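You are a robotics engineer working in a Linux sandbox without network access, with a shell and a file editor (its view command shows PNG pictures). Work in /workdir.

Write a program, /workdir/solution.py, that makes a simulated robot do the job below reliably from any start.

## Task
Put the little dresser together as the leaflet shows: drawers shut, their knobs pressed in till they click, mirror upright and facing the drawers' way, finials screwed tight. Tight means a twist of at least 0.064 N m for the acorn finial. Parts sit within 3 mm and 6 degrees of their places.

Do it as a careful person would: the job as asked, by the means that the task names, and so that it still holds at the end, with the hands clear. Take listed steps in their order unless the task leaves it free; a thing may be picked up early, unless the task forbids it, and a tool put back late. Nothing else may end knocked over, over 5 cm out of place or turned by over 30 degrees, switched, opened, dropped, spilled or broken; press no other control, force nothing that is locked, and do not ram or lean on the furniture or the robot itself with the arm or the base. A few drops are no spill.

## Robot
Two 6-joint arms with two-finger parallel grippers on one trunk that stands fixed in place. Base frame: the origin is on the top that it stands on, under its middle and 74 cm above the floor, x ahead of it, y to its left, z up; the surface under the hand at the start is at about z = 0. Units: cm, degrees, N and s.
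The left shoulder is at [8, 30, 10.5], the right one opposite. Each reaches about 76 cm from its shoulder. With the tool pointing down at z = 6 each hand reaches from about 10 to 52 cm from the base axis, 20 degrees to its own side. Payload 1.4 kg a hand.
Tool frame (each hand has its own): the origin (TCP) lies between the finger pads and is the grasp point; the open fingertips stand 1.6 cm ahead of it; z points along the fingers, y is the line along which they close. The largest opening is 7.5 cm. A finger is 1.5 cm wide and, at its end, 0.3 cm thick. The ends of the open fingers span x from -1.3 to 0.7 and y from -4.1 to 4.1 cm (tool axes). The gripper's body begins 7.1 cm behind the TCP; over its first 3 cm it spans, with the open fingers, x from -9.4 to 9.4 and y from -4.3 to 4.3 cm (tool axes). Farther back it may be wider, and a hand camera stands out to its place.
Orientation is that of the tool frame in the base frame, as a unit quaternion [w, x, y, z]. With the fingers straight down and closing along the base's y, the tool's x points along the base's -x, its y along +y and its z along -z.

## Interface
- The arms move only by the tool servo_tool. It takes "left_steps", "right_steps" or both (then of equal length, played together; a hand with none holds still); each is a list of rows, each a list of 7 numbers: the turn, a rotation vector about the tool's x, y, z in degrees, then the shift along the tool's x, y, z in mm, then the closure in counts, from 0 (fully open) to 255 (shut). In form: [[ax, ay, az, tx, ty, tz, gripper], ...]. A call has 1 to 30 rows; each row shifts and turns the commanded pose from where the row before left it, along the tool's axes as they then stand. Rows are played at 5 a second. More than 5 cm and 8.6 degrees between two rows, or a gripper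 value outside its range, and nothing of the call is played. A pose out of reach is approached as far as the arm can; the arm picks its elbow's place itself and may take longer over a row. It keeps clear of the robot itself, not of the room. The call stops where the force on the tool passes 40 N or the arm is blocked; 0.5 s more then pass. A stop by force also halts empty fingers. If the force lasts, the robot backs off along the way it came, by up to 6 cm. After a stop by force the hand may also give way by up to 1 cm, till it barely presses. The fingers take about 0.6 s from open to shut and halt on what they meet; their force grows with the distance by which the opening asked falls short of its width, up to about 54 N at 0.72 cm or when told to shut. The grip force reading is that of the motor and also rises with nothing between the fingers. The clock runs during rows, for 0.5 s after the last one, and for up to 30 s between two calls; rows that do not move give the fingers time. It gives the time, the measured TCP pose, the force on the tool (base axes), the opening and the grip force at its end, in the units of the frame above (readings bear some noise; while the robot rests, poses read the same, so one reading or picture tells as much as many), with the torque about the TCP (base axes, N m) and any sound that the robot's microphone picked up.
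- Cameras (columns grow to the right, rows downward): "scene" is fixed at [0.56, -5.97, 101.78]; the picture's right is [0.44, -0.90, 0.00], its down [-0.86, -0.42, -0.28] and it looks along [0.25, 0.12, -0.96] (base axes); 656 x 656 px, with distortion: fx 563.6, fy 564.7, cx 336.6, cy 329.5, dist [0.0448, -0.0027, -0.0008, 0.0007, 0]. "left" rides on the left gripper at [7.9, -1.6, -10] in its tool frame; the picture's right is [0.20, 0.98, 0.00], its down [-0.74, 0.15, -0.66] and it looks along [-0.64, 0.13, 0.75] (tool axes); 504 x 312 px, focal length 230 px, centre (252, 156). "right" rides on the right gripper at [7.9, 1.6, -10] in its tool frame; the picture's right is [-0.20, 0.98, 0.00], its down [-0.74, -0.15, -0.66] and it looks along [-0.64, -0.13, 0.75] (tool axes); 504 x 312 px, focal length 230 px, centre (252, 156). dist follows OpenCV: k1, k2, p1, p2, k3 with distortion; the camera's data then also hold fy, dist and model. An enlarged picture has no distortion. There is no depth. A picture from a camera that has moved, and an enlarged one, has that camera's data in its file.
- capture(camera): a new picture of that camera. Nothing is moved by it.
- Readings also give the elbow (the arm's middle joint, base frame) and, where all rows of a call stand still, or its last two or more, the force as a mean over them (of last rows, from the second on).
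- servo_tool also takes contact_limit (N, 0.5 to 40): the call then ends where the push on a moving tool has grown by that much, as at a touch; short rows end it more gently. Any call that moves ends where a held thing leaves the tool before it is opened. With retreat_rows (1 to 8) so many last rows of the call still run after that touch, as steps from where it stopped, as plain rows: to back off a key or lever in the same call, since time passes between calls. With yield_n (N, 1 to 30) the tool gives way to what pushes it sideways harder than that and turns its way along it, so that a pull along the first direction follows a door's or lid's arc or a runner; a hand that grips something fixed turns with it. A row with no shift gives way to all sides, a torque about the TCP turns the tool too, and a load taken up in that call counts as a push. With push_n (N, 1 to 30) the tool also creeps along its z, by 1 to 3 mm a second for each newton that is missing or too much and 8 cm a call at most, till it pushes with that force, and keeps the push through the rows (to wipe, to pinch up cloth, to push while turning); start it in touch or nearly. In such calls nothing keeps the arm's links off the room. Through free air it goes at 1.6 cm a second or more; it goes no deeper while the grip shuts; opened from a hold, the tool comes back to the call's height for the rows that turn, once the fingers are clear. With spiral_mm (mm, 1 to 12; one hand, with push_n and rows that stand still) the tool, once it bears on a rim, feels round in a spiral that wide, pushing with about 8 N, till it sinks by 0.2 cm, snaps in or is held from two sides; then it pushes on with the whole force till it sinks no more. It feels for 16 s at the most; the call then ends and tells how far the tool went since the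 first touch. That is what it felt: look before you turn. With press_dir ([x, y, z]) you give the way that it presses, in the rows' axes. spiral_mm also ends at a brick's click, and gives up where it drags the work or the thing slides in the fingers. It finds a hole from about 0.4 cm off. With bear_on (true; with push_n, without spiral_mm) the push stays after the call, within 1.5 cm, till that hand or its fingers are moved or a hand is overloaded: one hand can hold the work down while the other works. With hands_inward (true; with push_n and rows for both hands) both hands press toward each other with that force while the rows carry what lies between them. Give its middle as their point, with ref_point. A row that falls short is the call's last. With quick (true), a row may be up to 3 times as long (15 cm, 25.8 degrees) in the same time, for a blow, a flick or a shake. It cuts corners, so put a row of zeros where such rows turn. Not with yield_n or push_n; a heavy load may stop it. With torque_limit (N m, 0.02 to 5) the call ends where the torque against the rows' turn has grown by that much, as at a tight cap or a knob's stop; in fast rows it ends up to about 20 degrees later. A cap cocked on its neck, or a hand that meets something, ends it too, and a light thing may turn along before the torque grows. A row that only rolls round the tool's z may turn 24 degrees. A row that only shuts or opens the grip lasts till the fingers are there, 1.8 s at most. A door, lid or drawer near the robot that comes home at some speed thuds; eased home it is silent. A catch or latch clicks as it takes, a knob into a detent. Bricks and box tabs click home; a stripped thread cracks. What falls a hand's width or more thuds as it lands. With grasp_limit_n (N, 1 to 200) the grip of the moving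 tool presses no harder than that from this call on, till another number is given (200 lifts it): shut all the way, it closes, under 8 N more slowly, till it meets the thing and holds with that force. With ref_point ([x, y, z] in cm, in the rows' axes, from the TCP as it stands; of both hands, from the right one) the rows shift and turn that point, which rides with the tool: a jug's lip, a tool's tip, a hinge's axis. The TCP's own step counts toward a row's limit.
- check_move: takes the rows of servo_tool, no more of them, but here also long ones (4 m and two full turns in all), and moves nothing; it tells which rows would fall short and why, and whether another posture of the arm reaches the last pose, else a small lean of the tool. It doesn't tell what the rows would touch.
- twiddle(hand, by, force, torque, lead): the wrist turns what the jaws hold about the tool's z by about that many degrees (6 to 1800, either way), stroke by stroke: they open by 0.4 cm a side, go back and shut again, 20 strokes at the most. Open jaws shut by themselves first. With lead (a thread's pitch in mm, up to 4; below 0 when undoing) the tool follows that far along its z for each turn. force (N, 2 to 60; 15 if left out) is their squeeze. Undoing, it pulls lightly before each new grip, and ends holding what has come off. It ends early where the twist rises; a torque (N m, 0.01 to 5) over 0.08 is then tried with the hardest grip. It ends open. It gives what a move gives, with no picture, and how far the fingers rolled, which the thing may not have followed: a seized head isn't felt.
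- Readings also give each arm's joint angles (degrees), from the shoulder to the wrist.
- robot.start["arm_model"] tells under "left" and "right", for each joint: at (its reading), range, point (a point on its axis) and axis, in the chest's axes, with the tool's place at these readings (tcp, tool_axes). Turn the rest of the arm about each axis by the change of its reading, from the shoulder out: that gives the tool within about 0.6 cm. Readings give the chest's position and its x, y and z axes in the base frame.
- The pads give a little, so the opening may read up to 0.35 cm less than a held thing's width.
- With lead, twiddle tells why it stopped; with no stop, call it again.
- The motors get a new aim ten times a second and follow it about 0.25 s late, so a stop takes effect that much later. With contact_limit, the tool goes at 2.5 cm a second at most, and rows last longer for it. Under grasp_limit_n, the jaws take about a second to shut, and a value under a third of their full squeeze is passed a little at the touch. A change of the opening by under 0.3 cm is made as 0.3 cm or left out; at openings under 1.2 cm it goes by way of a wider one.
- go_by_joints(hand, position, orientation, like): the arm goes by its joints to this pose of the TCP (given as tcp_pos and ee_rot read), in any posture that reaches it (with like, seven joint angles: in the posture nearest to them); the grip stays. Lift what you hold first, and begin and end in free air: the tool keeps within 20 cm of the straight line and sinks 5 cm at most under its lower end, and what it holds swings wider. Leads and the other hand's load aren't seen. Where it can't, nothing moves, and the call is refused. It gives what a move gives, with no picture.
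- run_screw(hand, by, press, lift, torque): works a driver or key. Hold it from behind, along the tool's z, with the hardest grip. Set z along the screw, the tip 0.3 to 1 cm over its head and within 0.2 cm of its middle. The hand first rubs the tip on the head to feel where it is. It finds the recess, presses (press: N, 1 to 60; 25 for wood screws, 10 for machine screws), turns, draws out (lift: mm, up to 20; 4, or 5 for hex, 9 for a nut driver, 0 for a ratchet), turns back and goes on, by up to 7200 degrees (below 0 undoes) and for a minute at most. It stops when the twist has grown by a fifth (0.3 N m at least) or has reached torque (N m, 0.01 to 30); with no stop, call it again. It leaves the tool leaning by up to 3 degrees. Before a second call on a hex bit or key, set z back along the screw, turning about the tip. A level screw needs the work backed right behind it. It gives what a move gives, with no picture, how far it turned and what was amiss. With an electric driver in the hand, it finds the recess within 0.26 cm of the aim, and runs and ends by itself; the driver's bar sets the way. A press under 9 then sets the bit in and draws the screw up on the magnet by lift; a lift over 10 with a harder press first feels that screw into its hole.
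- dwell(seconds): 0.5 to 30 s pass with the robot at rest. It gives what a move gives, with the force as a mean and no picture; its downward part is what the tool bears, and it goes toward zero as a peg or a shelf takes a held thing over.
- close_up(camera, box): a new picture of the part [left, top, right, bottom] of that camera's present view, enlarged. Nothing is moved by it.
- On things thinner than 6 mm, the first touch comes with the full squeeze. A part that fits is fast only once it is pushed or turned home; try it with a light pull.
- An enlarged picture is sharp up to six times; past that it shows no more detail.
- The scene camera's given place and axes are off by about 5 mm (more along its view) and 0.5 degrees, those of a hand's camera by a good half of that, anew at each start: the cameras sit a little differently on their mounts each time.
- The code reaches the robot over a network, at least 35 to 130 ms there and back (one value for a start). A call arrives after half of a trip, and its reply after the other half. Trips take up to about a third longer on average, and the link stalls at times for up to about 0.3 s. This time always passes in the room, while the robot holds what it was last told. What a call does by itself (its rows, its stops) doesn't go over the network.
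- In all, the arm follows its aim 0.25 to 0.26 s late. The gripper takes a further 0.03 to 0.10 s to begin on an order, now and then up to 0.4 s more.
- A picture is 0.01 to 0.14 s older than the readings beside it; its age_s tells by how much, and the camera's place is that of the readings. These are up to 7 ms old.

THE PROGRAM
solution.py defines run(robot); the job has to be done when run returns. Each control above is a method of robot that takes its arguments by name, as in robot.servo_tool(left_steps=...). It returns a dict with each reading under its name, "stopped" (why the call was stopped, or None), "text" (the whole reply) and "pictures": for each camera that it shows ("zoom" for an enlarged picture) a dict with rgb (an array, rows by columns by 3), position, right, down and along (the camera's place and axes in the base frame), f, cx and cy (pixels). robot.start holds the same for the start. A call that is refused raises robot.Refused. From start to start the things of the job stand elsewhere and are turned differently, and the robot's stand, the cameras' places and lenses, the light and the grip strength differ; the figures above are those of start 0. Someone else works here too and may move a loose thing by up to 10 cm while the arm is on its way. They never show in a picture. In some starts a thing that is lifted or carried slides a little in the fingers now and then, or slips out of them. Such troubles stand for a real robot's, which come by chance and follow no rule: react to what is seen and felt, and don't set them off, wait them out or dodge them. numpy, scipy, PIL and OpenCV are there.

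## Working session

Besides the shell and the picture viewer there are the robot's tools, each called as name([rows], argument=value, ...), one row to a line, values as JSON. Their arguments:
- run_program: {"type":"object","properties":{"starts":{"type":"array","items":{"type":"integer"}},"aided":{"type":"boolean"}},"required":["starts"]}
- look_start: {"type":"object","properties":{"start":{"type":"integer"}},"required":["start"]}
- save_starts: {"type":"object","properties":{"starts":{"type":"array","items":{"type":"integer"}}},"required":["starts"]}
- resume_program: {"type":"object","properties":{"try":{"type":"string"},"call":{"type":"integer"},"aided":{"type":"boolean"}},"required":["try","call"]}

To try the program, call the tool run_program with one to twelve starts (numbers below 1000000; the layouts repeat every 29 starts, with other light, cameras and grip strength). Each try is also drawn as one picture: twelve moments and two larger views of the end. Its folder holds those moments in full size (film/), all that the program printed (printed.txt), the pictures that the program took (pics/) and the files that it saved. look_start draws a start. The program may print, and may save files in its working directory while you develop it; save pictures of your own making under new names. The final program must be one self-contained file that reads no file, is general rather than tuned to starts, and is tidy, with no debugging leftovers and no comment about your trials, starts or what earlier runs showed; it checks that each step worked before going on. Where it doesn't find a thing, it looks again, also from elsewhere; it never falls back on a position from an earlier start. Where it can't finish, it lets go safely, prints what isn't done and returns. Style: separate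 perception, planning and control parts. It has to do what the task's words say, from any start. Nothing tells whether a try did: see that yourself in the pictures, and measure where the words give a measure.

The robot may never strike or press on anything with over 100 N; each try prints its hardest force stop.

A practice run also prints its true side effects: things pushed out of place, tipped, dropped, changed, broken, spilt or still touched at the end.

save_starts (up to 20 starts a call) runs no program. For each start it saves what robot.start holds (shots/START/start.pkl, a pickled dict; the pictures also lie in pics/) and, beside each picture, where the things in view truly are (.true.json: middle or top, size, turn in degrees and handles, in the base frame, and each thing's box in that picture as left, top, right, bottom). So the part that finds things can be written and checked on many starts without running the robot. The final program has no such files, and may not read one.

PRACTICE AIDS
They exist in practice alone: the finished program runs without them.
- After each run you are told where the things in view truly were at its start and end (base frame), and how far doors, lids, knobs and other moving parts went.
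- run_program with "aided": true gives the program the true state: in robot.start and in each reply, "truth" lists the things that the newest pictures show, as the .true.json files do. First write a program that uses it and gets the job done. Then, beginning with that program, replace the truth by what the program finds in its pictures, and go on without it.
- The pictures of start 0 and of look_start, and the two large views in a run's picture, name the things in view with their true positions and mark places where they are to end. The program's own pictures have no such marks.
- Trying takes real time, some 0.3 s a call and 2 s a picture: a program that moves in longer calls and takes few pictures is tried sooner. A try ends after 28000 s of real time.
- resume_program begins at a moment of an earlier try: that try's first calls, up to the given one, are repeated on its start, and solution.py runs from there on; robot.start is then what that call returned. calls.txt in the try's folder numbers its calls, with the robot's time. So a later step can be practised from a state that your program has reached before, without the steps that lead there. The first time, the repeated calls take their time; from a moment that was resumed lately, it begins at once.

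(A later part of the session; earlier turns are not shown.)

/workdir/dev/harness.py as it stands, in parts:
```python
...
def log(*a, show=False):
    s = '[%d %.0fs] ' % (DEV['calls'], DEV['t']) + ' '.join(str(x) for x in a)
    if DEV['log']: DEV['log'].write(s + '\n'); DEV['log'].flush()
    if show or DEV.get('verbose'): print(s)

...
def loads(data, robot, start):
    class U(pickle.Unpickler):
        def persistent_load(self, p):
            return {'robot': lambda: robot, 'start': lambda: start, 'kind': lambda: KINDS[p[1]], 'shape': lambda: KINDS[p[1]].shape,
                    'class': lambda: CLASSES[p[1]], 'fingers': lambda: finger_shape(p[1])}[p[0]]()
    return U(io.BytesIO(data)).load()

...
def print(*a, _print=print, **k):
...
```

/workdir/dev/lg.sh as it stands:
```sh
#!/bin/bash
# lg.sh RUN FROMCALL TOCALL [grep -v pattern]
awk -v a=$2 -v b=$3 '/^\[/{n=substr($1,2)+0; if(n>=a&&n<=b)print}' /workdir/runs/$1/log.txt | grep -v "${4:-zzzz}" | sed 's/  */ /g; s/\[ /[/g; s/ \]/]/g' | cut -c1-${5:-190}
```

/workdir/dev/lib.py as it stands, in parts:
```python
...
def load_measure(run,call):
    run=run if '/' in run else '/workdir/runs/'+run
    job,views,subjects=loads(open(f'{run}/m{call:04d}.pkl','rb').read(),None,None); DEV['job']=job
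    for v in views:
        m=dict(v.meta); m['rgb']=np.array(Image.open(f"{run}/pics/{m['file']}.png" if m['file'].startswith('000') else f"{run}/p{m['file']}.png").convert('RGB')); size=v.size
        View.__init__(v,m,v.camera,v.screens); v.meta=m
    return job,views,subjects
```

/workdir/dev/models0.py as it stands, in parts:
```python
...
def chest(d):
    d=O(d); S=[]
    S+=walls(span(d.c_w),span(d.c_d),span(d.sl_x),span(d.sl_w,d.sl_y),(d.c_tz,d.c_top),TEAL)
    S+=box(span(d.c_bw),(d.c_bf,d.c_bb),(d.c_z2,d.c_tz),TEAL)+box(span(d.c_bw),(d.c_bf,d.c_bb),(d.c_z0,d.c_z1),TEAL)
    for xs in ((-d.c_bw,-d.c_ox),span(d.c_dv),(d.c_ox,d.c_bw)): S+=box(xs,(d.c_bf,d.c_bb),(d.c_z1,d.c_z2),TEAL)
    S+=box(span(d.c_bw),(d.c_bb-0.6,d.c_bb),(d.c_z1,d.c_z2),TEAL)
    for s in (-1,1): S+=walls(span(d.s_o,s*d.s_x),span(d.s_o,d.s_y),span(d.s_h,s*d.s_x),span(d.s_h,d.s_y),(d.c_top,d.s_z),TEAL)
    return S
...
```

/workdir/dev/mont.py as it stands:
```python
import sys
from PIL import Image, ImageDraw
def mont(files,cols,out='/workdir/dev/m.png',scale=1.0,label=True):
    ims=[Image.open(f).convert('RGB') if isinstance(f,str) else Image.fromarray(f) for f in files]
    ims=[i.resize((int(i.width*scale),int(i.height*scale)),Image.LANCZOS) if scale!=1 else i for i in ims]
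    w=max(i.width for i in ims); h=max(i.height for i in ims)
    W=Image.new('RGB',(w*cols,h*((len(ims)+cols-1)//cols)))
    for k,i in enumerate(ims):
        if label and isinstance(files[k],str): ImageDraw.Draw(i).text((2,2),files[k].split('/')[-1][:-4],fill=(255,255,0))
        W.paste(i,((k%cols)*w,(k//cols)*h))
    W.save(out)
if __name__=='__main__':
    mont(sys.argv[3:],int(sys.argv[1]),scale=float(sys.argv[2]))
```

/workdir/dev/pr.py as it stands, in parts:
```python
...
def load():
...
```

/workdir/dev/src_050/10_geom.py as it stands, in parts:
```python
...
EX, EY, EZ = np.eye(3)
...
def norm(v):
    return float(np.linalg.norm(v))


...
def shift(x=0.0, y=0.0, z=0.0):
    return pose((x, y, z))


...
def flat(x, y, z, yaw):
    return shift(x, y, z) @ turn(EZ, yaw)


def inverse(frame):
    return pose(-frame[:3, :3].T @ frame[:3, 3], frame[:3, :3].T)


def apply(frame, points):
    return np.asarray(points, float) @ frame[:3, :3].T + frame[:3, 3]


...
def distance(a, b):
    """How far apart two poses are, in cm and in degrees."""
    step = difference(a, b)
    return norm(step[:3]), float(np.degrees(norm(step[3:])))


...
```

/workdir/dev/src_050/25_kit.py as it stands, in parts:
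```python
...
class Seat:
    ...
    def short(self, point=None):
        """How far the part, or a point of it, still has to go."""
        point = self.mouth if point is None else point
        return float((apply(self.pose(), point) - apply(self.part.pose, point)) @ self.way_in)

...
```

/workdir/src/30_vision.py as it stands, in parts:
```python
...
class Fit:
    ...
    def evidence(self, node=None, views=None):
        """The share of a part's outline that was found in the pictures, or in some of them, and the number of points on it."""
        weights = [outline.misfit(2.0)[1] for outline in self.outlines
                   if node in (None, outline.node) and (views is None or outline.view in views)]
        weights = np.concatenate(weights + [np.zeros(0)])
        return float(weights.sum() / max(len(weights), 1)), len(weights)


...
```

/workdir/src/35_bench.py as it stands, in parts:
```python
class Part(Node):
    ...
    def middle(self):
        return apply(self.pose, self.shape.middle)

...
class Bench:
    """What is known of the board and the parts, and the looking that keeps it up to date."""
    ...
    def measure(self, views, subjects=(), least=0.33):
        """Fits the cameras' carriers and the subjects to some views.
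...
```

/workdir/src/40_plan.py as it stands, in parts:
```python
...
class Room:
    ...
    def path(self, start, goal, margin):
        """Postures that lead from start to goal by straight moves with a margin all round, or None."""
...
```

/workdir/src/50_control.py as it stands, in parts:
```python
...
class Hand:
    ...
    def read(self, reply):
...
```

```bash
cd /workdir/dev; cat lib.py | head -70; nproc; head -c 900 ../runs/050_start26/truth.txt; echo; sed -n 1,60p ../src/25_kit.py
```

```text
import sys,pickle,json,time,os,glob
sys.path.insert(0,'/workdir/dev')
for _f in sorted(glob.glob('/workdir/src/*.py')): exec(compile(open(_f).read(),_f,'exec'))
OFFLINE=True
exec(compile(open('/workdir/dev/harness.py').read(),'/workdir/dev/harness.py','exec'))
from mont import mont
np.set_printoptions(precision=2,suppress=True,linewidth=200)
def campose(p):
    R=Rotation.from_matrix(np.c_[p['right'],p['down'],p['along']]).as_matrix(); return pose(p['position'],R)
def draw(view,nodes,scene,up=1,im=None):
    im=cv2.resize(view.rgb,None,fx=up,fy=up,interpolation=cv2.INTER_CUBIC) if im is None else im
    for n in nodes:
        o=Outline(view,n,scene,spacing=6/up,most=3000)
        if len(o.points)==0: continue
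        for u in o.in_picture()[0]:
            x,y=np.round((u+0.5)*up-0.5).astype(int); im[y,x]=(255,255,0) if im[y,x].mean()<150 else (255,0,0)
    return im
MAKE={'little teal chest':'chest','little drawer':'drawer','scalloped rail':'rail','mirror post':'post','arched mirror':'mirror','brass drawer knob':'knob','acorn finial':'finial','dresser project board':'board'}
def truepose(t):
    k=MAKE[t['name']]; c=np.array(t['centre'],float); F=flat(*c,t['yaw'])
    if k=='board': return F@shift(z=-1.4)
    if k=='chest': return F@shift(z=-4.3)
    if k=='drawer': return F@turn(EX,-1.8)@shift(y=-4.3)
    if k=='rail': return F@shift(z=-1.75)
    if k=='post': return F@shift(-0.5,0,-7.75)
    if k=='mirror': return F@shift(z=-7.2)
    if k=='knob': return F@turn(EX,-90)@shift(z=0.7)
    if k=='finial': return F@turn(EX,t['tilt'])@shift(z=-1.7)
def things(start):
    out=[]
    for c in ('scene','left','right'):
        for t in json.load(open(f'/workdir/shots/{start}/pics/000_{c}.true.json'))['things']:
            if t['name'] in MAKE and not any(t['centre']==o['centre'] and t['name']==o['name'] for o in out): out.append(t)
    return out
def why(room,q):
    arm,gr,fi,tools=room.body.spheres(np.atleast_2d(q),room.gap)
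    for nm,s in (('arm',arm[:,4:]),('gripper',gr),('fingers',fi)):
        g=[round(float(box_gaps(s,[o])[0]),1) for o in room.obstacles]; print(nm,g,'other',bead_gaps(s,room.others).round(1),'self',bead_gaps(s,arm[:,:10]).round(1))
from PIL import Image
def load_measure(run,call):
    run=run if '/' in run else '/workdir/runs/'+run
    job,views,subjects=loads(open(f'{run}/m{call:04d}.pkl','rb').read(),None,None); DEV['job']=job
    for v in views:
        m=dict(v.meta); m['rgb']=np.array(Image.open(f"{run}/pics/{m['file']}.png" if m['file'].startswith('000') else f"{run}/p{m['file']}.png").convert('RGB')); size=v.size
        View.__init__(v,m,v.camera,v.screens); v.meta=m
    return job,views,subjects
2
[1, 13.4, [["little teal chest", [33.0, 2.8, 4.9], 176.0, 0], ["little drawer", [25.4, 21.7, 2.8], -88.0, 88], ["little drawer", [38.9, 22.1, 2.8], -88.0, 88], ["scalloped rail", [31.5, -22.2, 2.4], -88.0, 0], ["mirror post", [24.3, -16.9, 8.4], -88.0, 0], ["mirror post", [24.7, -22.0, 8.3], 92.0, 8], ["arched mirror", [39.5, -21.9, 7.8], -88.0, 0], ["brass drawer knob", [24.4, 32.6, 2.4], -88.0, 90], ["brass drawer knob", [32.4, 32.9, 2.4], -88.0, 90], ["acorn finial", [25.7, -27.3, 1.8], -80.0, 90], ["yellow t-shirt", [63.9, 15.6, 3.5], null, null], ["dresser project board", [33.2, 1.4, 1.4], -88.0, 0], ["dresser leaflet", [63.4, -18.6, 13.3], -88.0, 0]]]
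[2, 13.4, [["little teal chest", [33.0, 2.8, 4.9], 176.0, 0], ["little drawer", [25.4, 21.7, 2.8], -88.0, 88], ["little drawer", [38.9, 22.1, 2.8], -88.0, 88], ["scalloped rail", [31.5, -22.2, 2.4], -88.0, 0], ["mirror post", [24.3, -


class Kind:
    """One sort of part.

    Holds are (point, closing axis, width, cost) in its frame; a turned part can be spun about its z to suit them.
    Rough holds are good only for moving it. Attitudes are the poses in which it may lie, with its middle over the origin of a level top."""

    def __init__(self, name, shape, colour, holds=(), attitudes=(), turned=False, boxes=None, rough=(),
                 depths=(0.3, 0.7, 1.0, 1.25)):
        self.name, self.shape, self.colour, self.turned = name, shape, colour, turned
        self.boxes = shape.boxes if boxes is None else np.array(boxes, float)
        lattice = np.vstack([np.stack(np.meshgrid(*(np.linspace(a, b, int((b - a) / 1.5) + 2) for a, b in zip(*corners))),
                                      -1).reshape(-1, 3) for corners in self.boxes])
        if turned:
            lattice = shape.corners
        lattice = lattice[np.unique(np.round(lattice / 0.5), axis=0, return_index=True)[1]]
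        self.beads = np.c_[lattice, np.zeros(len(lattice))]
        self.attitudes = [self.lying(attitude) for attitude in attitudes]
        self.head = np.array(holds[0][0], float) if turned else shape.middle
        self.grips, self.rough_grips = ([Grip(np.array(point, float), sign * unit(axis), angle, depth, width, cost)
                                         for point, axis, width, cost in some for sign in (1, -1)[:2 - (turned and not axis[2])]
                                         for angle in range(0, 360, step) for depth in depths]
                                        for some, step in ((holds, 5), (rough, 10)))

    def headings(self, step):
        """Its attitudes, turned about the vertical in steps of some degrees."""
        return [turn(EZ, yaw) @ attitude for attitude in self.attitudes
                for yaw in ([0] if self.turned and abs(attitude[2, 2]) > 0.99 else range(0, 360, step))]

    def lying(self, attitude):
        middle = apply(attitude, self.shape.middle)
        return shift(-middle[0], -middle[1], -apply(attitude, np.vstack([self.beads[:, :3], self.shape.corners]))[:, 2].min()) @ attitude


class Grip:
    """A pose of the tool in a part's frame. The hold's point lies between the pads, by depth ahead of the TCP."""

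    def __init__(self, point, axis, angle, depth, width, cost):
        self.point, self.axis, self.width, self.cost = point, axis, width, cost + 0.5 * depth
        ahead = unit(axis * axis[2] - EZ + 1e-6 * EX * axis[2])
        self.tool = pose(point, np.c_[np.cross(axis, ahead), axis, ahead]) @ turn(EY, angle) @ shift(0.3 - 0.3 * depth, 0, -depth)


UPRIGHT = np.eye(4)
BOARD = Kind('board', board_shape(), CORK)
CHEST = Kind('chest', chest_shape(), TEAL, [((x, 2.07, 8.35), axis, 2.96, 0) for x in (-8.8, 8.8) for axis in (EX, EY)],
             [UPRIGHT], boxes=[*chest_shape().boxes, ((-10.5, -5.0, 0), (10.5, 5.0, 1.22))])
DRAWER = Kind('drawer', drawer_shape(), FELT, [((0, -0.25, 0.7), EY, 1.5, 0)], [turn(EX, -1.6)])
KNOB = Kind('knob', knob_shape(), BRASS, [((0, 0, -1.5), EY, 2.0, 0)], [turn(EX, 90)], turned=True, depths=(1.42,))
RAIL = Kind('rail', rail_shape(), CREAM, [((0, 0, 2.6), EY, 0.8, 0)], [UPRIGHT, turn(EX, 90)])
POST = Kind('post', post_shape(), TEAL, [((0, 0, 11.6), EY, 1.58, 0), ((0, 0, 13.6), EY, 1.58, 0.35), ((0, 0, 13.7), EX, 1.58, 0.5)],
            [turn(EX, 90), turn(EX, -90), turn(EY, -90)])
MIRROR = Kind('mirror', mirror_shape(), CREAM, [((x, 0, 13.6 - 0.05 * x * x), EY, 1.18, 0.15 * abs(x)) for x in (0, -1.5, 1.5, -2.5, 2.5, -3.5, 3.5)],
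              [turn(EX, 90), turn(EX, -90)], boxes=mirror_boxes())
FINIAL = Kind('finial', finial_shape(), CREAM, [((0, 0, 2.0), EY, 2.4, 0)], [turn(EX, 90), turn(EX, 122), UPRIGHT], turned=True,
              rough=[((0, 0, 2.0), (0, 0.84, 0.54), 2.55, 1.0), ((0, 0, 1.7), EZ, 3.4, 1.5)])

BOARD_TOP, CHEST_TOP, MIRROR_PINS = 0.6, 7.4, (0, -0.04, 7.78)
```

```bash
cd /workdir/dev; cat > s13.py <<'E'
import lib,re
from lib import *
part=int(sys.argv[1]); runs=sorted(glob.glob('/workdir/runs/050_start*'))[part::2]
tri=Bench._triangulate; n=0; trig=0
for r in runs:
    T={}
    for l in open(r+'/truth.txt'):
        c,t,x=json.loads(l); T[c]=x
    for m in re.finditer(r'\[(\d+) \S+\s+check (knob|rail|post|mirror|drawer) in (\S+)',open(r+'/log.txt').read()):
        c=int(m[1])
        if not os.path.exists(f'{r}/m{c:04d}.pkl') or (c*7)%3: continue
        out=[]
        for on in (1,0):
            job,views,subj=load_measure(r,c); b=job.bench; hs=[h for h in job.link.hands if h.load]; s=job.seat
            if not hs: break
            h=hs[0]; hit=[]
            def spy(self,fit,hand,pairs):
                if not on: return
                p=hand.pose; tri(self,fit,hand,pairs); hit.append(distance(p,hand.pose)[0])
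            Bench._triangulate=spy
            b.measure(views,subj); f=b.last_fit
            ev=f.evidence(h.load,[v for v in views if v.camera is not h.camera])
            out.append((apply(inverse(b.chest.pose),h.load.middle),s.depth-s.short(),ev[0],f.evidence()[0]))
            if on:
                n+=1
                if max(hit,default=0)<0.08: break
        if len(out)==2:
            trig+=1
            x=T.get(c,[]); ch=[a for a in x if 'chest' in a[0]]; me=[a for a in x if m[2] in a[0]]
            tr=None
            if ch and me:
                F=flat(*ch[0][1],ch[0][2])@shift(z=-4.3); tr=min((apply(inverse(F),np.array(a[1])) for a in me),key=lambda p:norm(p-out[0][0]))
            print(r[-7:],c,m[2],'with',out[0][0],'in %.2f ev %.2f/%.2f'%out[0][1:],'without',out[1][0],'in %.2f ev %.2f/%.2f'%out[1][1:],'true',tr,flush=True)
print(n,trig)
E
(timeout 560 python3 s13.py 0 > o0.txt 2>&1 &) ; timeout 560 python3 s13.py 1 > o1.txt 2>&1; sleep 5; cat o0.txt o1.txt | cut -c1-200 | head -60
```

```text
start17 261 knob with [ 5.25 -7.4   4.13] in 0.85 ev 0.82/0.88 without [ 5.16 -7.18  4.05] in 1.06 ev 0.22/0.87 true [ 5.3 -7.3  4.1]
start26 621 mirror with [-0.14  2.08 21.61] in -0.84 ev 0.69/0.63 without [-0.12  2.06 22.01] in -1.24 ev 0.45/0.55 true [-0.13  2.01 21.6 ]
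67 2
start23 195 knob with [ 5.42 -8.85  4.11] in -0.62 ev 0.72/0.79 without [ 5.35 -8.53  3.99] in -0.31 ev 0.30/0.67 true [ 5.55 -8.8   4.1 ]
start23 288 knob with [-5.28 -7.76  4.19] in 0.50 ev 0.81/0.82 without [-5.33 -7.57  4.13] in 0.69 ev 0.46/0.76 true [-5.16 -7.79  4.2 ]
89 2
```

```bash
cd /workdir; dev/lg.sh 050_start27 905 930 'glide|near' 190; echo; dev/lg.sh 048_start12 832 848 'glide|near' 190; cat dev/s9.py | head -30
```

```text
[906 1355s] measure 2 finial ev 0.78/275 mv 0.14/0.3 post ev 0.56/218 mv 0.05/0.4 chest ev 0.89/38 mv 0.02/0.1 post ev 0.00/0 mv 0.02/0.1 ABSENT mirror ev 0.66/378 mv 0.08/0.6 hands 0.11/0.2
[906 1355s] check finial in -0.13 tip -0.13 aside [0.45 -0.08 0.] turn [-1.2 0.4 0.]
[906 1355s] near limit left [-5.1 0.2 29.5 -57.8 -76.6 116.2]
[907 1357s] TRUE mirror [([35.8, 1.3, 18.6], 9)]
[907 1357s] near limit left [-5.1 0.2 28.4 -56.9 -76.6 115.6]
[908 1358s] glide left want [-0.01 -0.21 -0.63 0.79 0. 0.04] left [0.02 -0.25 0.54 -0.98 -0.03 1.43] err [0.04 0.02 -0.06]
[909 1360s] glide left want [1.17 1.56 -1.99 6.31 -0.06 -4.23] left [0.26 -0.25 0.14 -0.02 -0.24 -0.23] err [-0.04 0.14 0.13]
[910 1362s] glide left want [0.26 -0.25 0.14 -0.02 -0.24 -0.23] left [0.02 0.2 -0.6 -0.13 -0.03 0.07] err [0.2 0.01 0.21]
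[911 1364s] glide left want [0.02 0.2 -0.6 -0.13 -0.03 0.07] left [0.03 0.13 -0.12 0.22 -0.01 0.] err [0.04 0.01 -0.02]
[913 1364s] measure 2 finial ev 0.76/287 mv 0.11/0.3 post ev 0.55/226 mv 0.13/0.3 chest ev 0.89/47 mv 0.04/0.1 post ev 0.00/0 mv 0.04/0.1 ABSENT mirror ev 0.69/407 mv 0.07/0.4 hands 0.10/0.2
[913 1364s] check finial in -0.48 tip -0.48 aside [-0.15 -0.1 0.] turn [-0.6 -0. -0.4]
[914 1367s] glide left want [0.03 0.1 1.44 -2.5 0.06 1.53] left [-0.09 0.13 0.71 -1. 0.09 0.43] err [0.01 -0.05 -0.38]
[915 1371s] TRUE mirror [([35.9, 1.3, 18.6], 9)]
[915 1371s] press left [0. 0. -1.5] (0.1, 14) moved [0.03 -0.14 -0.35] turned [0.2 -0.1 -0.]
[916 1374s] TRUE mirror [([35.8, 1.3, 18.6], 9)]
[916 1374s] press left [0. 0. -1.5] (0.25, 14) moved [-0.06 0.05 -0.04] turned [0. -0.3 -0.1]
[917 1378s] press left [0. 0. -1.5] (0.45, 14) moved [0.01 -0. -0.] turned [-0.1 0.2 0.]
[918 1381s] TRUE mirror [([35.9, 1.3, 18.6], 9)]
[918 1381s] press left [0. 0.1 -4.] (0.1, 12) moved [0.07 -0.01 -0.13] turned [-0.4 0.1 -0.2]
[920 1381s] measure 2 finial ev 0.78/278 mv 0.18/0.1 post ev 0.49/200 mv 0.08/0.3 chest ev 0.89/49 mv 0.04/0.3 post ev 0.00/0 mv 0.03/0.3 ABSENT mirror ev 0.72/385 mv 0.07/0.5 hands 0.14/0.3
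[920 1381s] check finial in 0.15 tip 0.15 aside [-0.13 0.02 0.] turn [0. 0.4 0.1]
[922 1385s] TRUE mirror [([35.9, 1.3, 18.8], 10)]
[922 1385s] glide left want [-0.02 -0.31 -0.95 1.18 0.01 0.09] left [0.01 -0.33 0.15 -0.57 -0.32 -0.11] err [-0.09 0.01 0.22]
[923 1387s] TRUE mirror [([35.9, 1.2, 18.6], 9)]
[923 1387s] glide left want [-0.55 -0.54 0.45 -1.59 0.27 1.09] left [-0.04 -0.38 -0.18 0.02 -0.72 -0.78] err [-0.2 -0.01 0.48]
[924 1388s] TRUE mirror [([35.9, 1.2, 18.6], 8)]
[924 1388s] glide left want [-0.04 -0.38 -0.18 0.02 -0.72 -0.78] left [-0.03 -0.31 0.16 -0.69 -0.56 0.42] err [-0.06 -0.01 0.28]
[925 1390s] glide left want [-0.03 -0.31 0.16 -0.69 -0.56 0.42] left [-0.03 -0.31 0.07 -0.75 -0.56 0.37] err [-0.04 -0.01 0.33]
[927 1390s] measure 2 finial ev 0.78/275 mv 0.13/0.2 post ev 0.50/218 mv 0.12/0.2 chest ev 0.88/52 mv 0.02/0.1 post ev 0.00/0 mv 0.02/0.1 ABSENT mirror ev 0.72/356 mv 0.05/0.3 hands 0.13/0.2
[927 1390s] check finial in 0.18 tip 0.18 aside [0. 0.02 0.] turn [0.3 -0.6 0.3]
[928 1392s] TRUE mirror [([35.9, 1.2, 18.8], 9)]
[928 1392s] glide left want [-0.16 -0.12 -0.59 0.3 -0.63 0.11] left [-0.17 0.42 -0.5 1.08 -0.51 -1.53] err [-0.13 -0.1 0.11]
[929 1394s] glide left want [-0.17 0.42 -0.5 1.08 -0.51 -1.53] left [-0.05 -0. -0.36 0.59 -0.3 -0.74] err [-0.09 -0.03 0.23]
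[930 1395s] glide left want [-0.05 -0. -0.36 0.59 -0.3 -0.74] left [-0.05 -0.02 -0.34 0.53 -0.19 -0.58] err [-0.07 -0.03 0.2]

[833 1452s] measure 4 finial ev 0.51/257 mv 1.00/1.0 post ev 0.47/766 mv 0.33/1.2 chest ev 0.82/44 mv 0.22/0.4 post ev 0.00/0 mv 0.15/0.4 ABSENT mirror ev 0.37/1078 mv 0.72/4.0 hands 0.38/0.
[833 1452s] check finial in -0.73 tip -0.73 aside [0.02 0.09 -0.] turn [-1.2 1.4 -0.8]
[834 1457s] glide right want [-0.88 -2.25 4.29 -3.68 1.79 0.61] left [-0.07 -0.18 0.18 -0.14 0.09 0.22] err [-0. -0.05 0.04]
[836 1457s] measure 2 finial ev 0.54/206 mv 0.14/0.5 post ev 0.50/416 mv 0.07/0.1 chest ev 0.00/0 mv 0.06/0.1 ABSENT post ev 0.00/0 mv 0.05/0.1 ABSENT mirror ev 0.42/557 mv 0.11/0.4 hands 0.
[836 1457s] check finial in -0.25 tip -0.25 aside [0.17 0.18 -0.] turn [0.2 0.6 0.1]
[837 1458s] glide right want [-0.28 -0.49 0.6 -0.69 -0.08 0.29] left [0.12 0.14 -0.37 0.42 -0.09 -0.32] err [-0.08 0.04 0.05]
[838 1460s] glide right want [0.12 0.14 -0.37 0.42 -0.09 -0.32] left [-0.17 0.05 0.33 -0.07 -0.08 0.07] err [0.07 -0.13 -0.21]
[839 1461s] glide right want [-0.17 0.05 0.33 -0.07 -0.08 0.07] left [0.13 0.15 0.25 -0.17 -0.09 0.07] err [0.01 0.08 -0.21]
[841 1461s] measure 2 finial ev 0.52/194 mv 0.13/0.4 post ev 0.45/441 mv 0.04/0.0 chest ev 0.00/0 mv 0.03/0.0 ABSENT post ev 0.00/0 mv 0.03/0.0 ABSENT mirror ev 0.42/561 mv 0.01/0.2 hands 0.
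[841 1461s] check finial in -0.45 tip -0.45 aside [-0.05 0.03 -0.] turn [0.2 0.2 -0.1]
[842 1464s] glide right want [0.17 -0.68 2.29 -1.78 -0.21 0.01] left [-0.02 -0.05 -0.03 -0.16 -0. 0.02] err [0.06 0.02 0.08]
[843 1468s] press right [-0. 0. -1.5] (0.1, 14) moved [-0.17 -0. -0.38] turned [-0.1 0.3 0.2]
[845 1468s] measure 2 finial ev 0.59/224 mv 0.10/0.4 post ev 0.51/324 mv 0.06/0.3 chest ev 0.00/0 mv 0.07/0.1 ABSENT post ev 0.00/0 mv 0.08/0.1 ABSENT mirror ev 0.42/555 mv 0.08/0.1 hands 0.
[845 1468s] check finial in 0.59 tip 0.59 aside [-0.17 0.1 -0.] turn [0.2 -0.2 -0.1]
[847 1470s] gap right 3.86 None -> 3.88 0.1
[848 1473s] REPLY ['heard: thud'] None ['heard', 'truth']
[848 1473s] glide right want [-0. 4.02 -13.32 9.3 -0. -0.] left [-0.12 0.63 -0.57 0.48 0.03 -0.16] err [0.12 0.01 -0.16]
[848 1473s] TROUBLE finial 2: the finial has fallen off < put_finial
import glob,re,json,numpy as np
for r in sorted(glob.glob('/workdir/runs/0(48|50)_start*'.replace('(48|50)','[45][680]'))):
    try: L=open(r+'/log.txt').read().split('\n'); T={}
    except: continue
    try:
        for l in open(r+'/truth.txt'):
            c,t,x=json.loads(l); T[c]=x
    except: pass
    out=[];last=None;n=0;first=None
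    for l in L:
        m=re.match(r'\[(\d+) .*check finial in (\S+) tip \S+ aside \[(.*?)\]',l)
        if m:
            c=int(m[1]); x=T.get(c,[]); f=[a for a in x if 'finial' in a[0] and a[1][2]>22.9]; p=[a for a in x if 'post' in a[0]]; e=np.nan
            if f and len(p)==2:
                P=np.array([a[1][:2] for a in p]); d=P[0]-P[1]; d/=np.linalg.norm(d); S=[P[0]+0.5*d,P[1]-0.5*d]
                F=max(f,key=lambda a:a[1][2])[1]; e=min(np.linalg.norm(F[:2]-s) for s in S)
            last=(float(m[2]),np.linalg.norm(np.array(m[3].split(),float)),e); n+=1
            if n==2: first=last
        if last and re.search(r'gap \w+ 3\.\d+ None',l):
            out.append('n%d 2nd(%.1f/%.1f) in %.2f (%.1f/%.1f)'%(n,*(first or last)[1:],*last)); last=None; n=0; first=None
    if out: print(r[-11:],' | '.join(out))
```

```bash
cd /workdir; sed -n 225,371p src/50_control.py; grep -n "def finial_shape" -A12 src/20_shapes.py; grep -n "def post_shape" -A14 src/20_shapes.py
```

```text
        self.node.cov = jacobian @ self.offset_cov @ jacobian.T

    def distrust(self):
        """Widens the doubt about its pose, until the next reading."""
        self.offset_cov, self.node.cov = 6 * self.offset_cov, 6 * self.node.cov

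    def _tool_jacobian(self):
        axes = self.pose[:3, :3].T
        return block_diag(axes, axes) @ self.kinematics.jacobian(self.posture)

    def learn(self, cov):
        """Takes in the pose that a fit has given the hand's node."""
        back = np.linalg.inv(self._tool_jacobian())
        step = wrap(self.kinematics.solve(self.pose) - self.posture)
        if not np.abs(step).max() < 15:
            step = back @ difference(self.kinematics.forward(self.posture), self.pose)
        self.offsets.learn(self.state, (self.offset, self.offset_cov), (self.offset + step, back @ cov @ back.T))
        self.locate()

    def reach(self, tool):
        """The posture for a pose of the tool, or the nearest that the joints allow; likewise for a list of poses."""
        tools = np.reshape(tool, (-1, 4, 4))
        return self.kinematics.nearest(tools, self.offsets.at(tools)).reshape(np.shape(tool)[:-2] + (6,))

    def slack(self, tools):
        """Degrees left to the nearest joint limit at some poses of the tool."""
        joints = self.kinematics.solve(tools)
        return np.fmin(self.kinematics.slack(joints - self.offsets.at(tools)), joints[..., 2] - ELBOW_RANGE[0] + 2)

    def spheres(self):
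        """The arm with the gripper's body, and the fingers."""
        arm, gripper, fingers, _ = self.body.spheres(self.posture[None], self.gap)
        return np.vstack([arm[0], gripper[0]]), fingers[0]

    def as_read(self):
        """The spheres that the robot guards: where it takes the arm to be, and where that is commanded."""
        postures = np.array([self.joints] + [self.kinematics.solve(self.command)] * bool(self.push.any()))
        return self.body.guarded(postures, self.gap).reshape(-1, 4)

    def bulk(self):
        """Spheres that fill all of it, with its load."""
        arm, fingers = self.spheres()
        load = moved_beads(self.load.pose[None], self.load.kind.beads)[0, ::3] if self.load else np.zeros((0, 4))
        return np.vstack([arm, fingers[::2], load])

    def aims(self, postures):
        """Commanded poses, from the present one through some postures, at most a row apart."""
        aims, stops = [self.command], self.kinematics.stops
        for goal in self.kinematics.forward(np.clip(np.atleast_2d(postures), stops[:, 0] + 0.3, stops[:, 1] - 0.3)):
            cm, degrees = distance(aims[-1], goal)
            aims += [blend(aims[-1], goal, share) for share in np.linspace(0, 1, int(max(cm / 4.8, degrees / 8.4)) + 2)[1:]]
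        return aims

    def rows(self, aims):
        steps = [difference(a, b) for a, b in zip(aims, aims[1:])]
        return [np.r_[np.degrees(step[3:]), 10 * step[:3]].tolist() + [self.closure] for step in steps]

    def aim_anew(self, command):
        """Gives the command as a whole pose, for the robot has changed it on the way."""
        self.command = command
        self.locate()
        self.leads.unsettle(1.0)
        orientation = np.roll(Rotation.from_matrix(command[:3, :3]).as_quat(), 1)
        with contextlib.suppress(Trouble):
            self.link.call('go_by_joints', hand=self.side, position=command[:3, 3].tolist(), orientation=orientation.tolist())

    def bending(self, force, point):
        """The lead of each joint that makes the tool press with a force at a point (base frame)."""
        return self.kinematics.bending(self.posture, force, apply(inverse(self.pose), point))[0]

    def commands(self, postures):
        """Commands that make the joints pass through true postures, and the way that each joint moves."""
        shares = np.linspace(0, 1, len(postures))[:, None]
        moved = np.abs(np.diff(np.vstack([self.posture, postures]), axis=0)).sum(0)
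        offsets = self.offsets.at(self.kinematics.forward(postures)) + self.offset - self.offsets.at(self.pose)
        final = self.offsets.predict(self.offsets.state(postures[-1] - offsets[-1], self.travel + moved, self.push))[0]
        aims = postures - offsets - shares * (final - offsets[-1])
        padded = np.vstack([self.joints, aims, aims[-1]])
        ways = np.clip((padded[2:] - padded[:-2]) / 0.02, -1, 1) * (moved > 0.1)
        ways[-1] = ways[max(len(ways) - 2, 0)]
        staying = np.clip(self.kinematics.solve(self.command), *(self.joints + self.leads.lead(way) for way in (-0.6, 0.6)))
        return np.where(moved > 0.1, aims + self.leads.lead(ways), staying), ways

    def follow(self, way, pace=1.0, free=True):
        """Goes along a list of postures. A move through free air also teaches the leads."""
        postures = paced(self.kinematics, np.vstack([self.posture, way]), pace)
        commands, ways = self.commands(postures)
        start, wanted, self.bent = self.joints, postures[-1] - self.posture, np.zeros(6)
        self.link.play({self: np.vstack([commands, commands[-1]])})
        if free and self.held_back:
            self.aim_anew(self.kinematics.forward(self.joints + self.leads.lead(0)))
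            raise Blocked(f'something holds the {self.side} arm back')
        if free:
            self.leads.unsettle(min(0.4, 0.1 + 0.01 * norm(self.joints - start)))
            steady = np.all(ways[-4:] * ways[-1] > 0.5, 0) & (np.abs(wanted) > 0.1)
            for joint in np.flatnonzero(steady):
                self.leads.learn(joint, np.sign(ways[-1, joint]), commands[-1, joint] - self.joints[joint])

    def line(self, *tools):
        """Postures along straight lines through tool poses."""
        line = [self.pose]
        for tool in tools:
            cm, degrees = distance(line[-1], tool)
            line += [blend(line[-1], tool, share) for share in np.linspace(0, 1, int(max(cm, degrees / 4)) + 2)[1:]]
        way = self.reach(line[1:])
        if not np.isfinite(way).all() or distance(self.kinematics.forward(way[-1]), tools[-1])[0] > 1.5:
            raise Trouble('a pose is out of reach')
        return way

    def glide(self, *tools, pace=0.25, free=True):
        self.follow(self.line(*tools), pace, free)

    def settle(self, tool, point=None, tolerance=0.08, tries=4):
        """Glides to a pose, and again while a point that rides with the tool (base frame, as it will lie) is off."""
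        local = np.zeros(3) if point is None else apply(inverse(tool), point)
        for _ in range(tries):
            if norm(apply(self.pose, local) - apply(tool, local)) < tolerance and distance(self.pose, tool)[1] < 1.2:
                break
            self.glide(tool)

    def pressing(self, tool, force, point, sway=0.0, rows=8):
        """Commands that go to a pose while the push at a point grows to a force. Sway circles it sideways."""
        shares = np.linspace(0, 1, rows + 1)[1:]
        across = unit(np.cross(force, (0.8, 0.1, 0.6)))
        angles, radii = np.arange(rows) * np.radians(55), sway * np.minimum(np.minimum(3 * shares, 6 * (1 - shares)), 1)
        circle = radii[:, None] * (np.outer(np.cos(angles), across) + np.outer(np.sin(angles), np.cross(unit(force), across)))
        tools = [pose(aside) @ blend(self.pose, tool, min(2 * share, 1)) for aside, share in zip(circle, shares)]
        before, self.bent = self.bent, self.bending(force, point)
        return self.commands(self.reach(tools))[0] + before + np.outer(shares, self.bent - before)

    def press(self, *arguments, **options):
        commands = self.pressing(*arguments, **options)
        self.link.play({self: np.vstack([commands, commands[-1]])})

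    def easing(self):
        """Commands that take the push off every joint."""
        now, slack, self.bent = self.kinematics.solve(self.command), self.joints + self.leads.lead(0), np.zeros(6)
        return np.linspace(now, slack, int(np.abs(slack - now).max() / 2.5) + 3)[1:]

    def relax(self):
        self.link.play({self: self.easing()})

    def set_gap(self, gap, force=None):
        """Opens or shuts the fingers, pressing no harder than force."""
        self.closure = int(np.clip(round((1 - (gap + 0.04) / OPEN) * 255), 0, 255)) if gap > 0 else 255
        options = {} if force is None else {'grasp_limit_n': force}
        self.link.play({self: [self.kinematics.solve(self.command)] * 2}, **options)
77:def finial_shape():
78-    profile = [(0.91, 0), (0.9, 0.19), (0.68, 0.59), (0.92, 1.22), (1.2, 1.6), (1.2, 2.37), (0.81, 3.0), (0.2, 3.4)]
79-    return Shape(lathe(profile, CREAM, sides=24, smooth=True) + lathe([(0.34, -4e-3), (0.34, 0)], DARK, sides=12))
80-
81-
82-def board_shape():
83-    pieces = box(span(36.0), span(15.0), (0, 0.6), CORK) + box((14.95, 27.0), (-11.5, -7.5), (0.6, 2.38), WOOD)
84-    for side in (-1, 1):
85-        pieces += box(span(5.0, 23.5), (-2.5 + side * 0.51, -2.5 + side * 1.48), (0.6, 1.38), WOOD)
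86-        pieces += box(span(5.0, 23.5), (5.5 + side * 0.67, 5.5 + side * 1.66), (0.6, 2.77), WOOD)
87-    for y in (0, 8):
88-        pieces += box(span(1.3, -31.5), span(1.6, y - 8.4), (0.6, 1.39), WOOD)
89-        for side in (-1, 1):
40:def post_shape():
41-    pieces = box(span(0.6), span(0.6), (0, 2.03), WOOD)
42-    for heights in ((2.03, 4.12), (10.25, 14.45)):
43-        pieces += box(span(0.79), span(0.79), heights, TEAL)
44-    pieces += lathe([(0.78, 4.12), (0.48, 4.63), (0.77, 5.42), (0.81, 5.73), (0.7, 7.09), (0.51, 9.3), (0.71, 9.64),
45-                     (0.53, 9.99), (0.58, 10.25)], TEAL, sides=12, smooth=True)
46-    pieces += lathe([(0.3, 14.45), (0.3, 15.37), (0.2, 15.5)], STEEL, sides=12)
47-    pieces += box((0.79, 1.8), span(0.66), (11.36, 11.7), BRASS)
48-    for side in (-1, 1):
49-        cheek = np.array([(0.32, 11.7), (0.66, 11.7), (0.75, 12.85), (0.55, 12.85), (0.32, 12.45)]) * (side, 1)
50-        pieces += prism(cheek, 0, 0.79, 1.8, BRASS)
51-    return Shape(pieces)
52-
53-
54-def mirror_shape():
```

```bash
cd /workdir; dev/lg.sh 050_start27 931 1010 'glide|near|measure' 120 | head -70; cd dev; python3 s9.py
```

```text
[932 1395s] measure 2 finial ev 0.79/277 mv 0.03/0.4 post ev 0.42/221 mv 0.08/0.6 chest ev 0.79/50 mv 0.08/0.2 post ev 0
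[932 1395s] check finial in -0.10 tip -0.10 aside [-0.02 0.04 0.] turn [0.4 0. 0.4]
[933 1397s] glide left want [-0.23 0.12 -0.75 1.03 0. -0.76] left [0.02 -0.11 0.64 -1.48 -0.13 1.37] err [0.11 0.01 -0.1
[934 1398s] TRUE mirror [([35.9, 1.1, 18.9], 9)]
[934 1398s] glide left want [0.02 -0.11 0.64 -1.48 -0.13 1.37] left [-0.01 0.01 -0.4 0.81 0.23 -0.72] err [-0.04 -0.01 0
[936 1398s] measure 2 finial ev 0.79/288 mv 0.11/0.6 post ev 0.43/228 mv 0.05/0.2 chest ev 0.83/42 mv 0.04/0.1 post ev 0
[936 1398s] check finial in -0.14 tip -0.14 aside [-0.01 0.04 0.] turn [0.4 -0.2 0.1]
[937 1401s] TRUE mirror [([35.9, 1.1, 18.8], 9)]
[937 1401s] glide left want [-0.17 -0.01 0.89 -1.58 -0.12 0.27] left [-0.07 -0.02 0.46 -0.9 0.1 0.4] err [0.01 -0.04 -0.
[938 1404s] TRUE mirror [([35.9, 1.0, 18.6], 9)]
[938 1404s] press left [-0. 0. -1.5] (0.1, 14) moved [0.02 0.01 -0.45] turned [0.2 0.1 0.]
[939 1408s] press left [-0. 0.1 -4.] (0.1, 12) moved [-0.01 -0.01 0.08] turned [0. 0.1 -0.1]
[941 1408s] measure 2 finial ev 0.77/269 mv 0.05/0.5 post ev 0.56/202 mv 0.08/0.3 chest ev 0.90/49 mv 0.05/0.3 post ev 0
[941 1408s] check finial in 0.38 tip 0.38 aside [-0.02 0.01 0.] turn [0. -0.3 -0.3]
[943 1411s] TRUE mirror [([35.8, 1.2, 18.6], 9)]
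[943 1411s] gap left 3.88 None -> 3.88 0.2
[944 1415s] glide left want [6.52 7.64 -10.79 33.29 -0.38 -30.82] left [0.15 0.92 -0.1 1.11 1.28 -0.69] err [0.06 0.06 -
[945 1421s] travel right to [27.73 -30.11 19.22] q [0. -28. 22. -24. 0. 0.] left [0.23 -0.01 -0.37 0.72 0.01 -0.23] cpu 
[946 1422s] gap left 3.6 None -> 3.58 0.1
[946 1422s] near limit left [-2.3 8.6 -27.5 -0.5 -68.3 70.1]
[948 1433s] travel left to [34.91 11.42 28.27] q [-39. -13. 1. -39. 15. 12.] left [-0.24 -1.02 1.45 -2.56 0.16 1.48] cpu
[949 1436s] gap right 0 15 -> 0.0 41.3
[950 1442s] travel right to [30.28 -5.64 11.53] q [46. -2. 21. -35. -15. -106.] left [0.15 -0.03 -0.16 0.52 0.15 -0.23] 
[951 1442s] measure 1 chest ev 0.78/96 mv 0.08/0.3 hands 0.00/0.0 0.11/0.3 cpu 0.1
[952 1445s] glide right want [0.13 0.52 3.85 -4.29 0.04 0.13] left [-0.06 -0.03 0.35 -0.41 -0.06 0.13] err [0.03 -0.04 -
[953 1447s] press right [-0. -0. -16.] () moved [-0.06 -0.02 -0.17] turned [-0.1 0.4 0.1]
[955 1447s] measure 2 finial ev 0.81/171 mv 0.32/1.8 chest ev 0.00/0 mv 0.05/0.5 ABSENT mirror ev 0.48/622 mv 0.35/2.3 p
[956 1450s] glide left want [1.07 -2.42 10.98 -10.57 -0.86 0.57] left [-0.03 0.08 -0.01 -0.76 0.95 0.51] err [0.33 0.02 
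[957 1452s] glide left want [-0.03 0.08 -0.01 -0.76 0.95 0.51] left [-0.02 0.09 -0.13 0.32 -0.63 0.41] err [-0.15 -0.17 
[958 1453s] TRUE mirror [([35.8, 1.3, 18.6], 9)]
[958 1453s] gap left 0 8 -> 2.29 11.1
[959 1457s] TRUE mirror [([35.9, 1.2, 18.6], 8)]
[959 1457s] glide left want [22.78 22.91 -27.26 37.45 -64.14 -77.59] left [0.29 0.41 -0.54 1.31 0.22 -0.95] err [-0.06 0
[960 1458s] TRUE mirror [([35.9, 1.3, 18.6], 8)]
[961 1460s] TRUE mirror [([35.8, 1.2, 18.6], 8)]
[961 1460s] gap left 3.6 None -> 3.69 0.2
[962 1464s] TRUE mirror [([35.8, 1.2, 18.6], 9)]
[962 1464s] glide left want [-22.5 -22.62 27.01 -36.57 63.72 77.79] left [-0.13 -0.21 -0.47 0.67 -0.03 0.94] err [-0.21 
[962 1464s] stroke 15 8 0.05 short 0.69
[963 1464s] measure 1 finial ev 0.83/111 mv 0.04/1.6 chest ev 0.00/0 mv 0.04/0.5 ABSENT mirror ev 0.51/320 mv 0.23/1.9 p
[964 1465s] glide left want [-0.18 -0.23 -0.42 0.6 -0.14 0.82] left [0.03 -0.04 -0.52 0.58 0.56 0.01] err [0.01 0.21 0.2
[965 1466s] glide left want [0.03 -0.04 -0.52 0.58 0.56 0.01] left [-0.06 -0.04 0.02 0.06 -0.33 0.01] err [-0.09 -0.1 -0
[966 1468s] TRUE mirror [([35.8, 1.3, 18.6], 9)]
[966 1468s] gap left 0 8 -> 2.29 10.8
[967 1472s] TRUE mirror [([35.9, 1.3, 18.6], 9)]
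[967 1472s] glide left want [22.81 22.82 -27.06 37.16 -63.8 -78.] left [0.23 -0.17 0.56 -0.1 -0.32 -1.25] err [0.02 0.08
[968 1473s] TRUE mirror [([35.9, 1.3, 18.6], 8)]
[969 1475s] TRUE mirror [([35.8, 1.2, 18.6], 9)]
[969 1475s] gap left 3.7 None -> 3.69 0.1
[970 1478s] glide left want [-22.43 -23.03 27.73 -37.4 62.95 77.08] left [-0.03 -0.14 0.12 -0.05 0.08 0.12] err [-0.04 0
[970 1478s] stroke 15 8 0.05 short 0.65
[971 1478s] measure 1 finial ev 0.82/117 mv 0.11/0.6 chest ev 0.00/0 mv 0.06/0.2 ABSENT mirror ev 0.53/320 mv 0.34/2.0 p
[972 1481s] gap left 0 8 -> 2.3 11.2
[973 1484s] TRUE mirror [([35.9, 1.4, 18.6], 9)]
[973 1484s] glide left want [22.8 22.35 -26.85 37.2 -63.56 -78.25] left [0.26 0.2 -0.18 0.69 -0.34 -1.71] err [0.02 0.11
[975 1487s] TRUE mirror [([35.8, 1.2, 18.6], 9)]
[975 1487s] gap left 3.7 None -> 3.69 0.0
[976 1491s] glide left want [-22.42 -22.64 26.92 -36.75 62.88 76.66] left [-0.19 -0.07 -0.43 0.07 -0.02 -0.09] err [-0.0
[976 1491s] stroke 15 8 0.08 short 0.63
[977 1491s] measure 1 finial ev 0.84/116 mv 0.05/0.3 chest ev 0.00/0 mv 0.02/0.3 ABSENT mirror ev 0.53/320 mv 0.48/3.8 p
[978 1493s] glide left want [-0.13 0.09 -0.47 0.09 -0.07 -0.2] left [-0.03 0.09 -0.05 0.08 -0.07 -0.11] err [-0.01 -0.03
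[979 1495s] gap left 0 8 -> 2.3 11.1
[980 1498s] TRUE mirror [([35.9, 1.3, 18.6], 9)]
[980 1498s] glide left want [22.73 23.08 -27.25 37.41 -63.24 -78.26] left [0.39 -0.15 0.49 -0.11 -0.31 -0.94] err [0.07 
[982 1501s] TRUE mirror [([35.8, 1.2, 18.6], 9)]
[982 1501s] gap left 3.7 None -> 3.7 0.0
[983 1505s] glide left want [-22.25 -23.15 27.79 -37.74 62.85 77.53] left [-0.01 -0.26 0.21 0.07 0.23 0.22] err [-0.08 0
[983 1505s] stroke 15 8 0.1 short 0.61
[984 1505s] measure 1 finial ev 0.83/119 mv 0.03/0.4 chest ev 0.00/0 mv 0.02/0.2 ABSENT mirror ev 0.54/320 mv 0.13/1.1 p
[985 1507s] gap left 0 8 -> 2.31 8.0
/046_start0 n5 2nd(0.0/0.1) in 0.41 (0.0/0.0)
046_start10 n3 2nd(0.0/0.1) in 0.35 (0.2/0.0) | n24 2nd(0.3/0.7) in 0.16 (0.1/0.4) | n20 2nd(0.2/0.5) in 0.13 (0.1/0.4) | n5 2nd(0.2/0.1) in 0.39 (0.0/0.1)
046_start14 n4 2nd(0.5/0.3) in 0.25 (0.2/0.5)
046_start16 n5 2nd(0.2/0.3) in 0.42 (0.0/0.1)
/046_start3 n4 2nd(0.2/0.1) in 0.41 (0.3/0.1) | n4 2nd(0.3/0.4) in 0.40 (0.1/0.0)
/046_start8 n4 2nd(0.0/0.1) in 0.41 (0.0/0.0)
/048_start0 n1 2nd(0.1/0.2) in -0.21 (0.1/0.2)
048_start11 n3 2nd(0.1/0.1) in 0.39 (0.0/0.1) | n22 2nd(0.1/0.2) in 0.51 (0.3/0.1)
048_start12 n5 2nd(0.3/0.3) in 0.39 (0.1/0.1) | n4 2nd(0.2/0.6) in 0.59 (0.2/0.8) | n3 2nd(0.0/0.1) in 0.37 (0.0/0.1)
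048_start14 n4 2nd(0.3/0.3) in 0.42 (0.0/0.0) | n7 2nd(0.2/0.3) in 0.41 (0.0/0.1)
048_start17 n5 2nd(0.3/0.2) in 0.70 (0.1/0.1) | n14 2nd(0.1/0.5) in 0.57 (0.4/0.1)
048_start19 n3 2nd(0.0/0.1) in 0.38 (0.0/0.1) | n6 2nd(0.1/0.1) in 0.40 (0.0/0.2)
/048_start2 n5 2nd(0.1/0.2) in 0.39 (0.0/0.1) | n4 2nd(0.2/0.2) in 0.39 (0.0/0.2)
/048_start5 n4 2nd(0.1/0.0) in 0.42 (0.2/0.1) | n4 2nd(0.1/0.2) in 0.39 (0.0/0.1)
/048_start7 n7 2nd(0.0/0.0) in 0.37 (0.0/0.0) | n23 2nd(0.3/0.9) in 0.39 (0.0/0.1)
/048_start8 n5 2nd(0.2/0.1) in 0.41 (0.0/0.1) | n4 2nd(0.2/0.1) in 0.38 (0.0/0.1)
050_start17 n4 2nd(0.1/nan) in 0.41 (0.0/nan) | n4 2nd(0.3/0.4) in 0.32 (0.4/0.1)
/050_start2 n4 2nd(0.1/0.2) in 0.40 (0.1/0.1) | n4 2nd(0.4/0.4) in 0.59 (0.0/0.0)
050_start20 n5 2nd(0.1/0.1) in 0.39 (0.0/0.1) | n8 2nd(0.2/0.4) in 0.38 (0.0/0.1)
050_start21 n5 2nd(0.3/0.2) in 0.40 (0.0/0.1) | n4 2nd(0.1/0.0) in 0.40 (0.0/0.2)
050_start23 n20 2nd(0.1/0.2) in 0.40 (0.1/0.0) | n4 2nd(0.3/0.3) in 0.40 (0.0/0.1)
050_start25 n10 2nd(0.2/0.5) in 0.44 (0.3/0.0) | n5 2nd(0.1/0.3) in 0.40 (0.2/0.0)
050_start26 n3 2nd(0.1/0.1) in 0.40 (0.0/0.0) | n13 2nd(0.3/0.4) in 0.32 (0.2/0.1)
050_start27 n9 2nd(0.3/0.7) in 0.73 (0.5/1.6) | n24 2nd(0.2/0.1) in 0.38 (0.0/0.2) | n6 2nd(0.1/0.3) in 0.34 (0.0/0.1)
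050_start28 n4 2nd(0.5/0.5) in 0.40 (0.0/0.1) | n20 2nd(0.3/0.5) in 0.49 (0.3/0.1)
/050_start9 n5 2nd(0.2/0.1) in 0.53 (0.1/0.1) | n19 2nd(0.1/0.4) in 0.39 (0.0/0.0)
```

```bash
cd /workdir/dev; cat > s14.py <<'E'
import lib,re,inspect
from lib import *
def cases(runs):
    for r in runs:
        T={}
        for l in open(r+'/truth.txt'):
            c,t,x=json.loads(l); T[c]=x
        last=-99
        for m in re.finditer(r'\[(\d+) \S+\s+check finial in (\S+)',open(r+'/log.txt').read()):
            c=int(m[1]); first=c-last>60; last=c
            x=T.get(c,[]); f=[a for a in x if 'finial' in a[0] and a[1][2]>22.9]; p=[a for a in x if 'post' in a[0]]
            if not(f and len(p)==2) or not os.path.exists(f'{r}/m{c:04d}.pkl'): continue
            P=np.array([a[1] for a in p]); d=(P[0]-P[1])*(1,1,0); d/=norm(d); F=np.array(max(f,key=lambda a:a[1][2])[1])
            yield r,c,first,min((F-s for s in (P[0]+0.5*d,P[1]-0.5*d)),key=norm)
C=list(cases(sorted(glob.glob('/workdir/runs/050_start*')+glob.glob('/workdir/runs/048_start*'))))
def error(job,true):
    h=[h for h in job.link.hands if h.load][0]; s=job.seat
    return (h.load.middle-apply(s.base.pose,(0,0,12)))*(1,1,0)+EZ*(h.load.middle[2]-apply(s.base.pose,(0,0,7.75))[2])-true
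def v0(job,views,subj): job.bench.measure(views,subj)
def v1(job,views,subj): job.bench.measure(views,[p for p in subj if p is not job.bench.mirror])
V={'0':v0,'1':v1}
if os.path.exists('v14.py'): exec(open('v14.py').read())
if __name__=='__main__':
    part=int(sys.argv[1]); R={}
    for name in sys.argv[2:]:
        E=[]; t=time.time()
        for r,c,first,true in C[part::2]:
            job,views,subj=load_measure(r,c)
            if not any(h.load for h in job.link.hands): continue
            V[name](job,views,subj); s=job.seat; f=job.bench.last_fit; h=[h for h in job.link.hands if h.load][0]
            ev=[f.evidence(p,[v for v in views if v.camera is k.camera]) for k in (h,h.other) for p in (s.part,s.base)]
            E.append((r[-11:],c,first,error(job,true),ev))
        pickle.dump(E,open(f'r14_{name}_{part}.pkl','wb')); print(name,len(E),'%.0fs'%(time.time()-t),flush=True)
E
cat > r14.py <<'E'
import pickle,sys,numpy as np
np.set_printoptions(precision=2,suppress=True,linewidth=200)
for n in sys.argv[1:]:
    E=sum((pickle.load(open(f'r14_{n}_{p}.pkl','rb')) for p in (0,1)),[])
    for nm,sel in (('first',[e for e in E if e[2]]),('later',[e for e in E if not e[2]])):
        e=np.array([x[3] for x in sel]); xy=np.linalg.norm(e[:,:2],axis=1); z=np.abs(e[:,2]-np.median(e[:,2]))
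        print(n,nm,len(e),'xy mean %.3f >.25: %d >.4: %d'%(xy.mean(),(xy>.25).sum(),(xy>.4).sum()),'z med %.2f mean %.3f >.15: %d >.3: %d'%(np.median(e[:,2]),z.mean(),(z>.15).sum(),(z>.3).sum()))
E
(timeout 575 python3 s14.py 0 0 1 > o0.txt 2>&1 &) ; timeout 570 python3 s14.py 1 0 1 > o1.txt 2>&1; sleep 8; cat o0.txt o1.txt | cut -c1-200 | head; python3 r14.py 0 1
```

```text
0 155 244s
0 155 213s
1 155 138s
0 first 41 xy mean 0.156 >.25: 7 >.4: 4 z med 0.06 mean 0.101 >.15: 4 >.3: 1
0 later 269 xy mean 0.152 >.25: 44 >.4: 19 z med 0.06 mean 0.072 >.15: 34 >.3: 6Traceback (most recent call last):
  File "/workdir/dev/r14.py", line 4, in <module>
    E=sum((pickle.load(open(f'r14_{n}_{p}.pkl','rb')) for p in (0,1)),[])
  File "/workdir/dev/r14.py", line 4, in <genexpr>
    E=sum((pickle.load(open(f'r14_{n}_{p}.pkl','rb')) for p in (0,1)),[])
                       ~~~~^^^^^^^^^^^^^^^^^^^^^^^^^
FileNotFoundError: [Errno 2] No such file or directory: 'r14_1_0.pkl'
```

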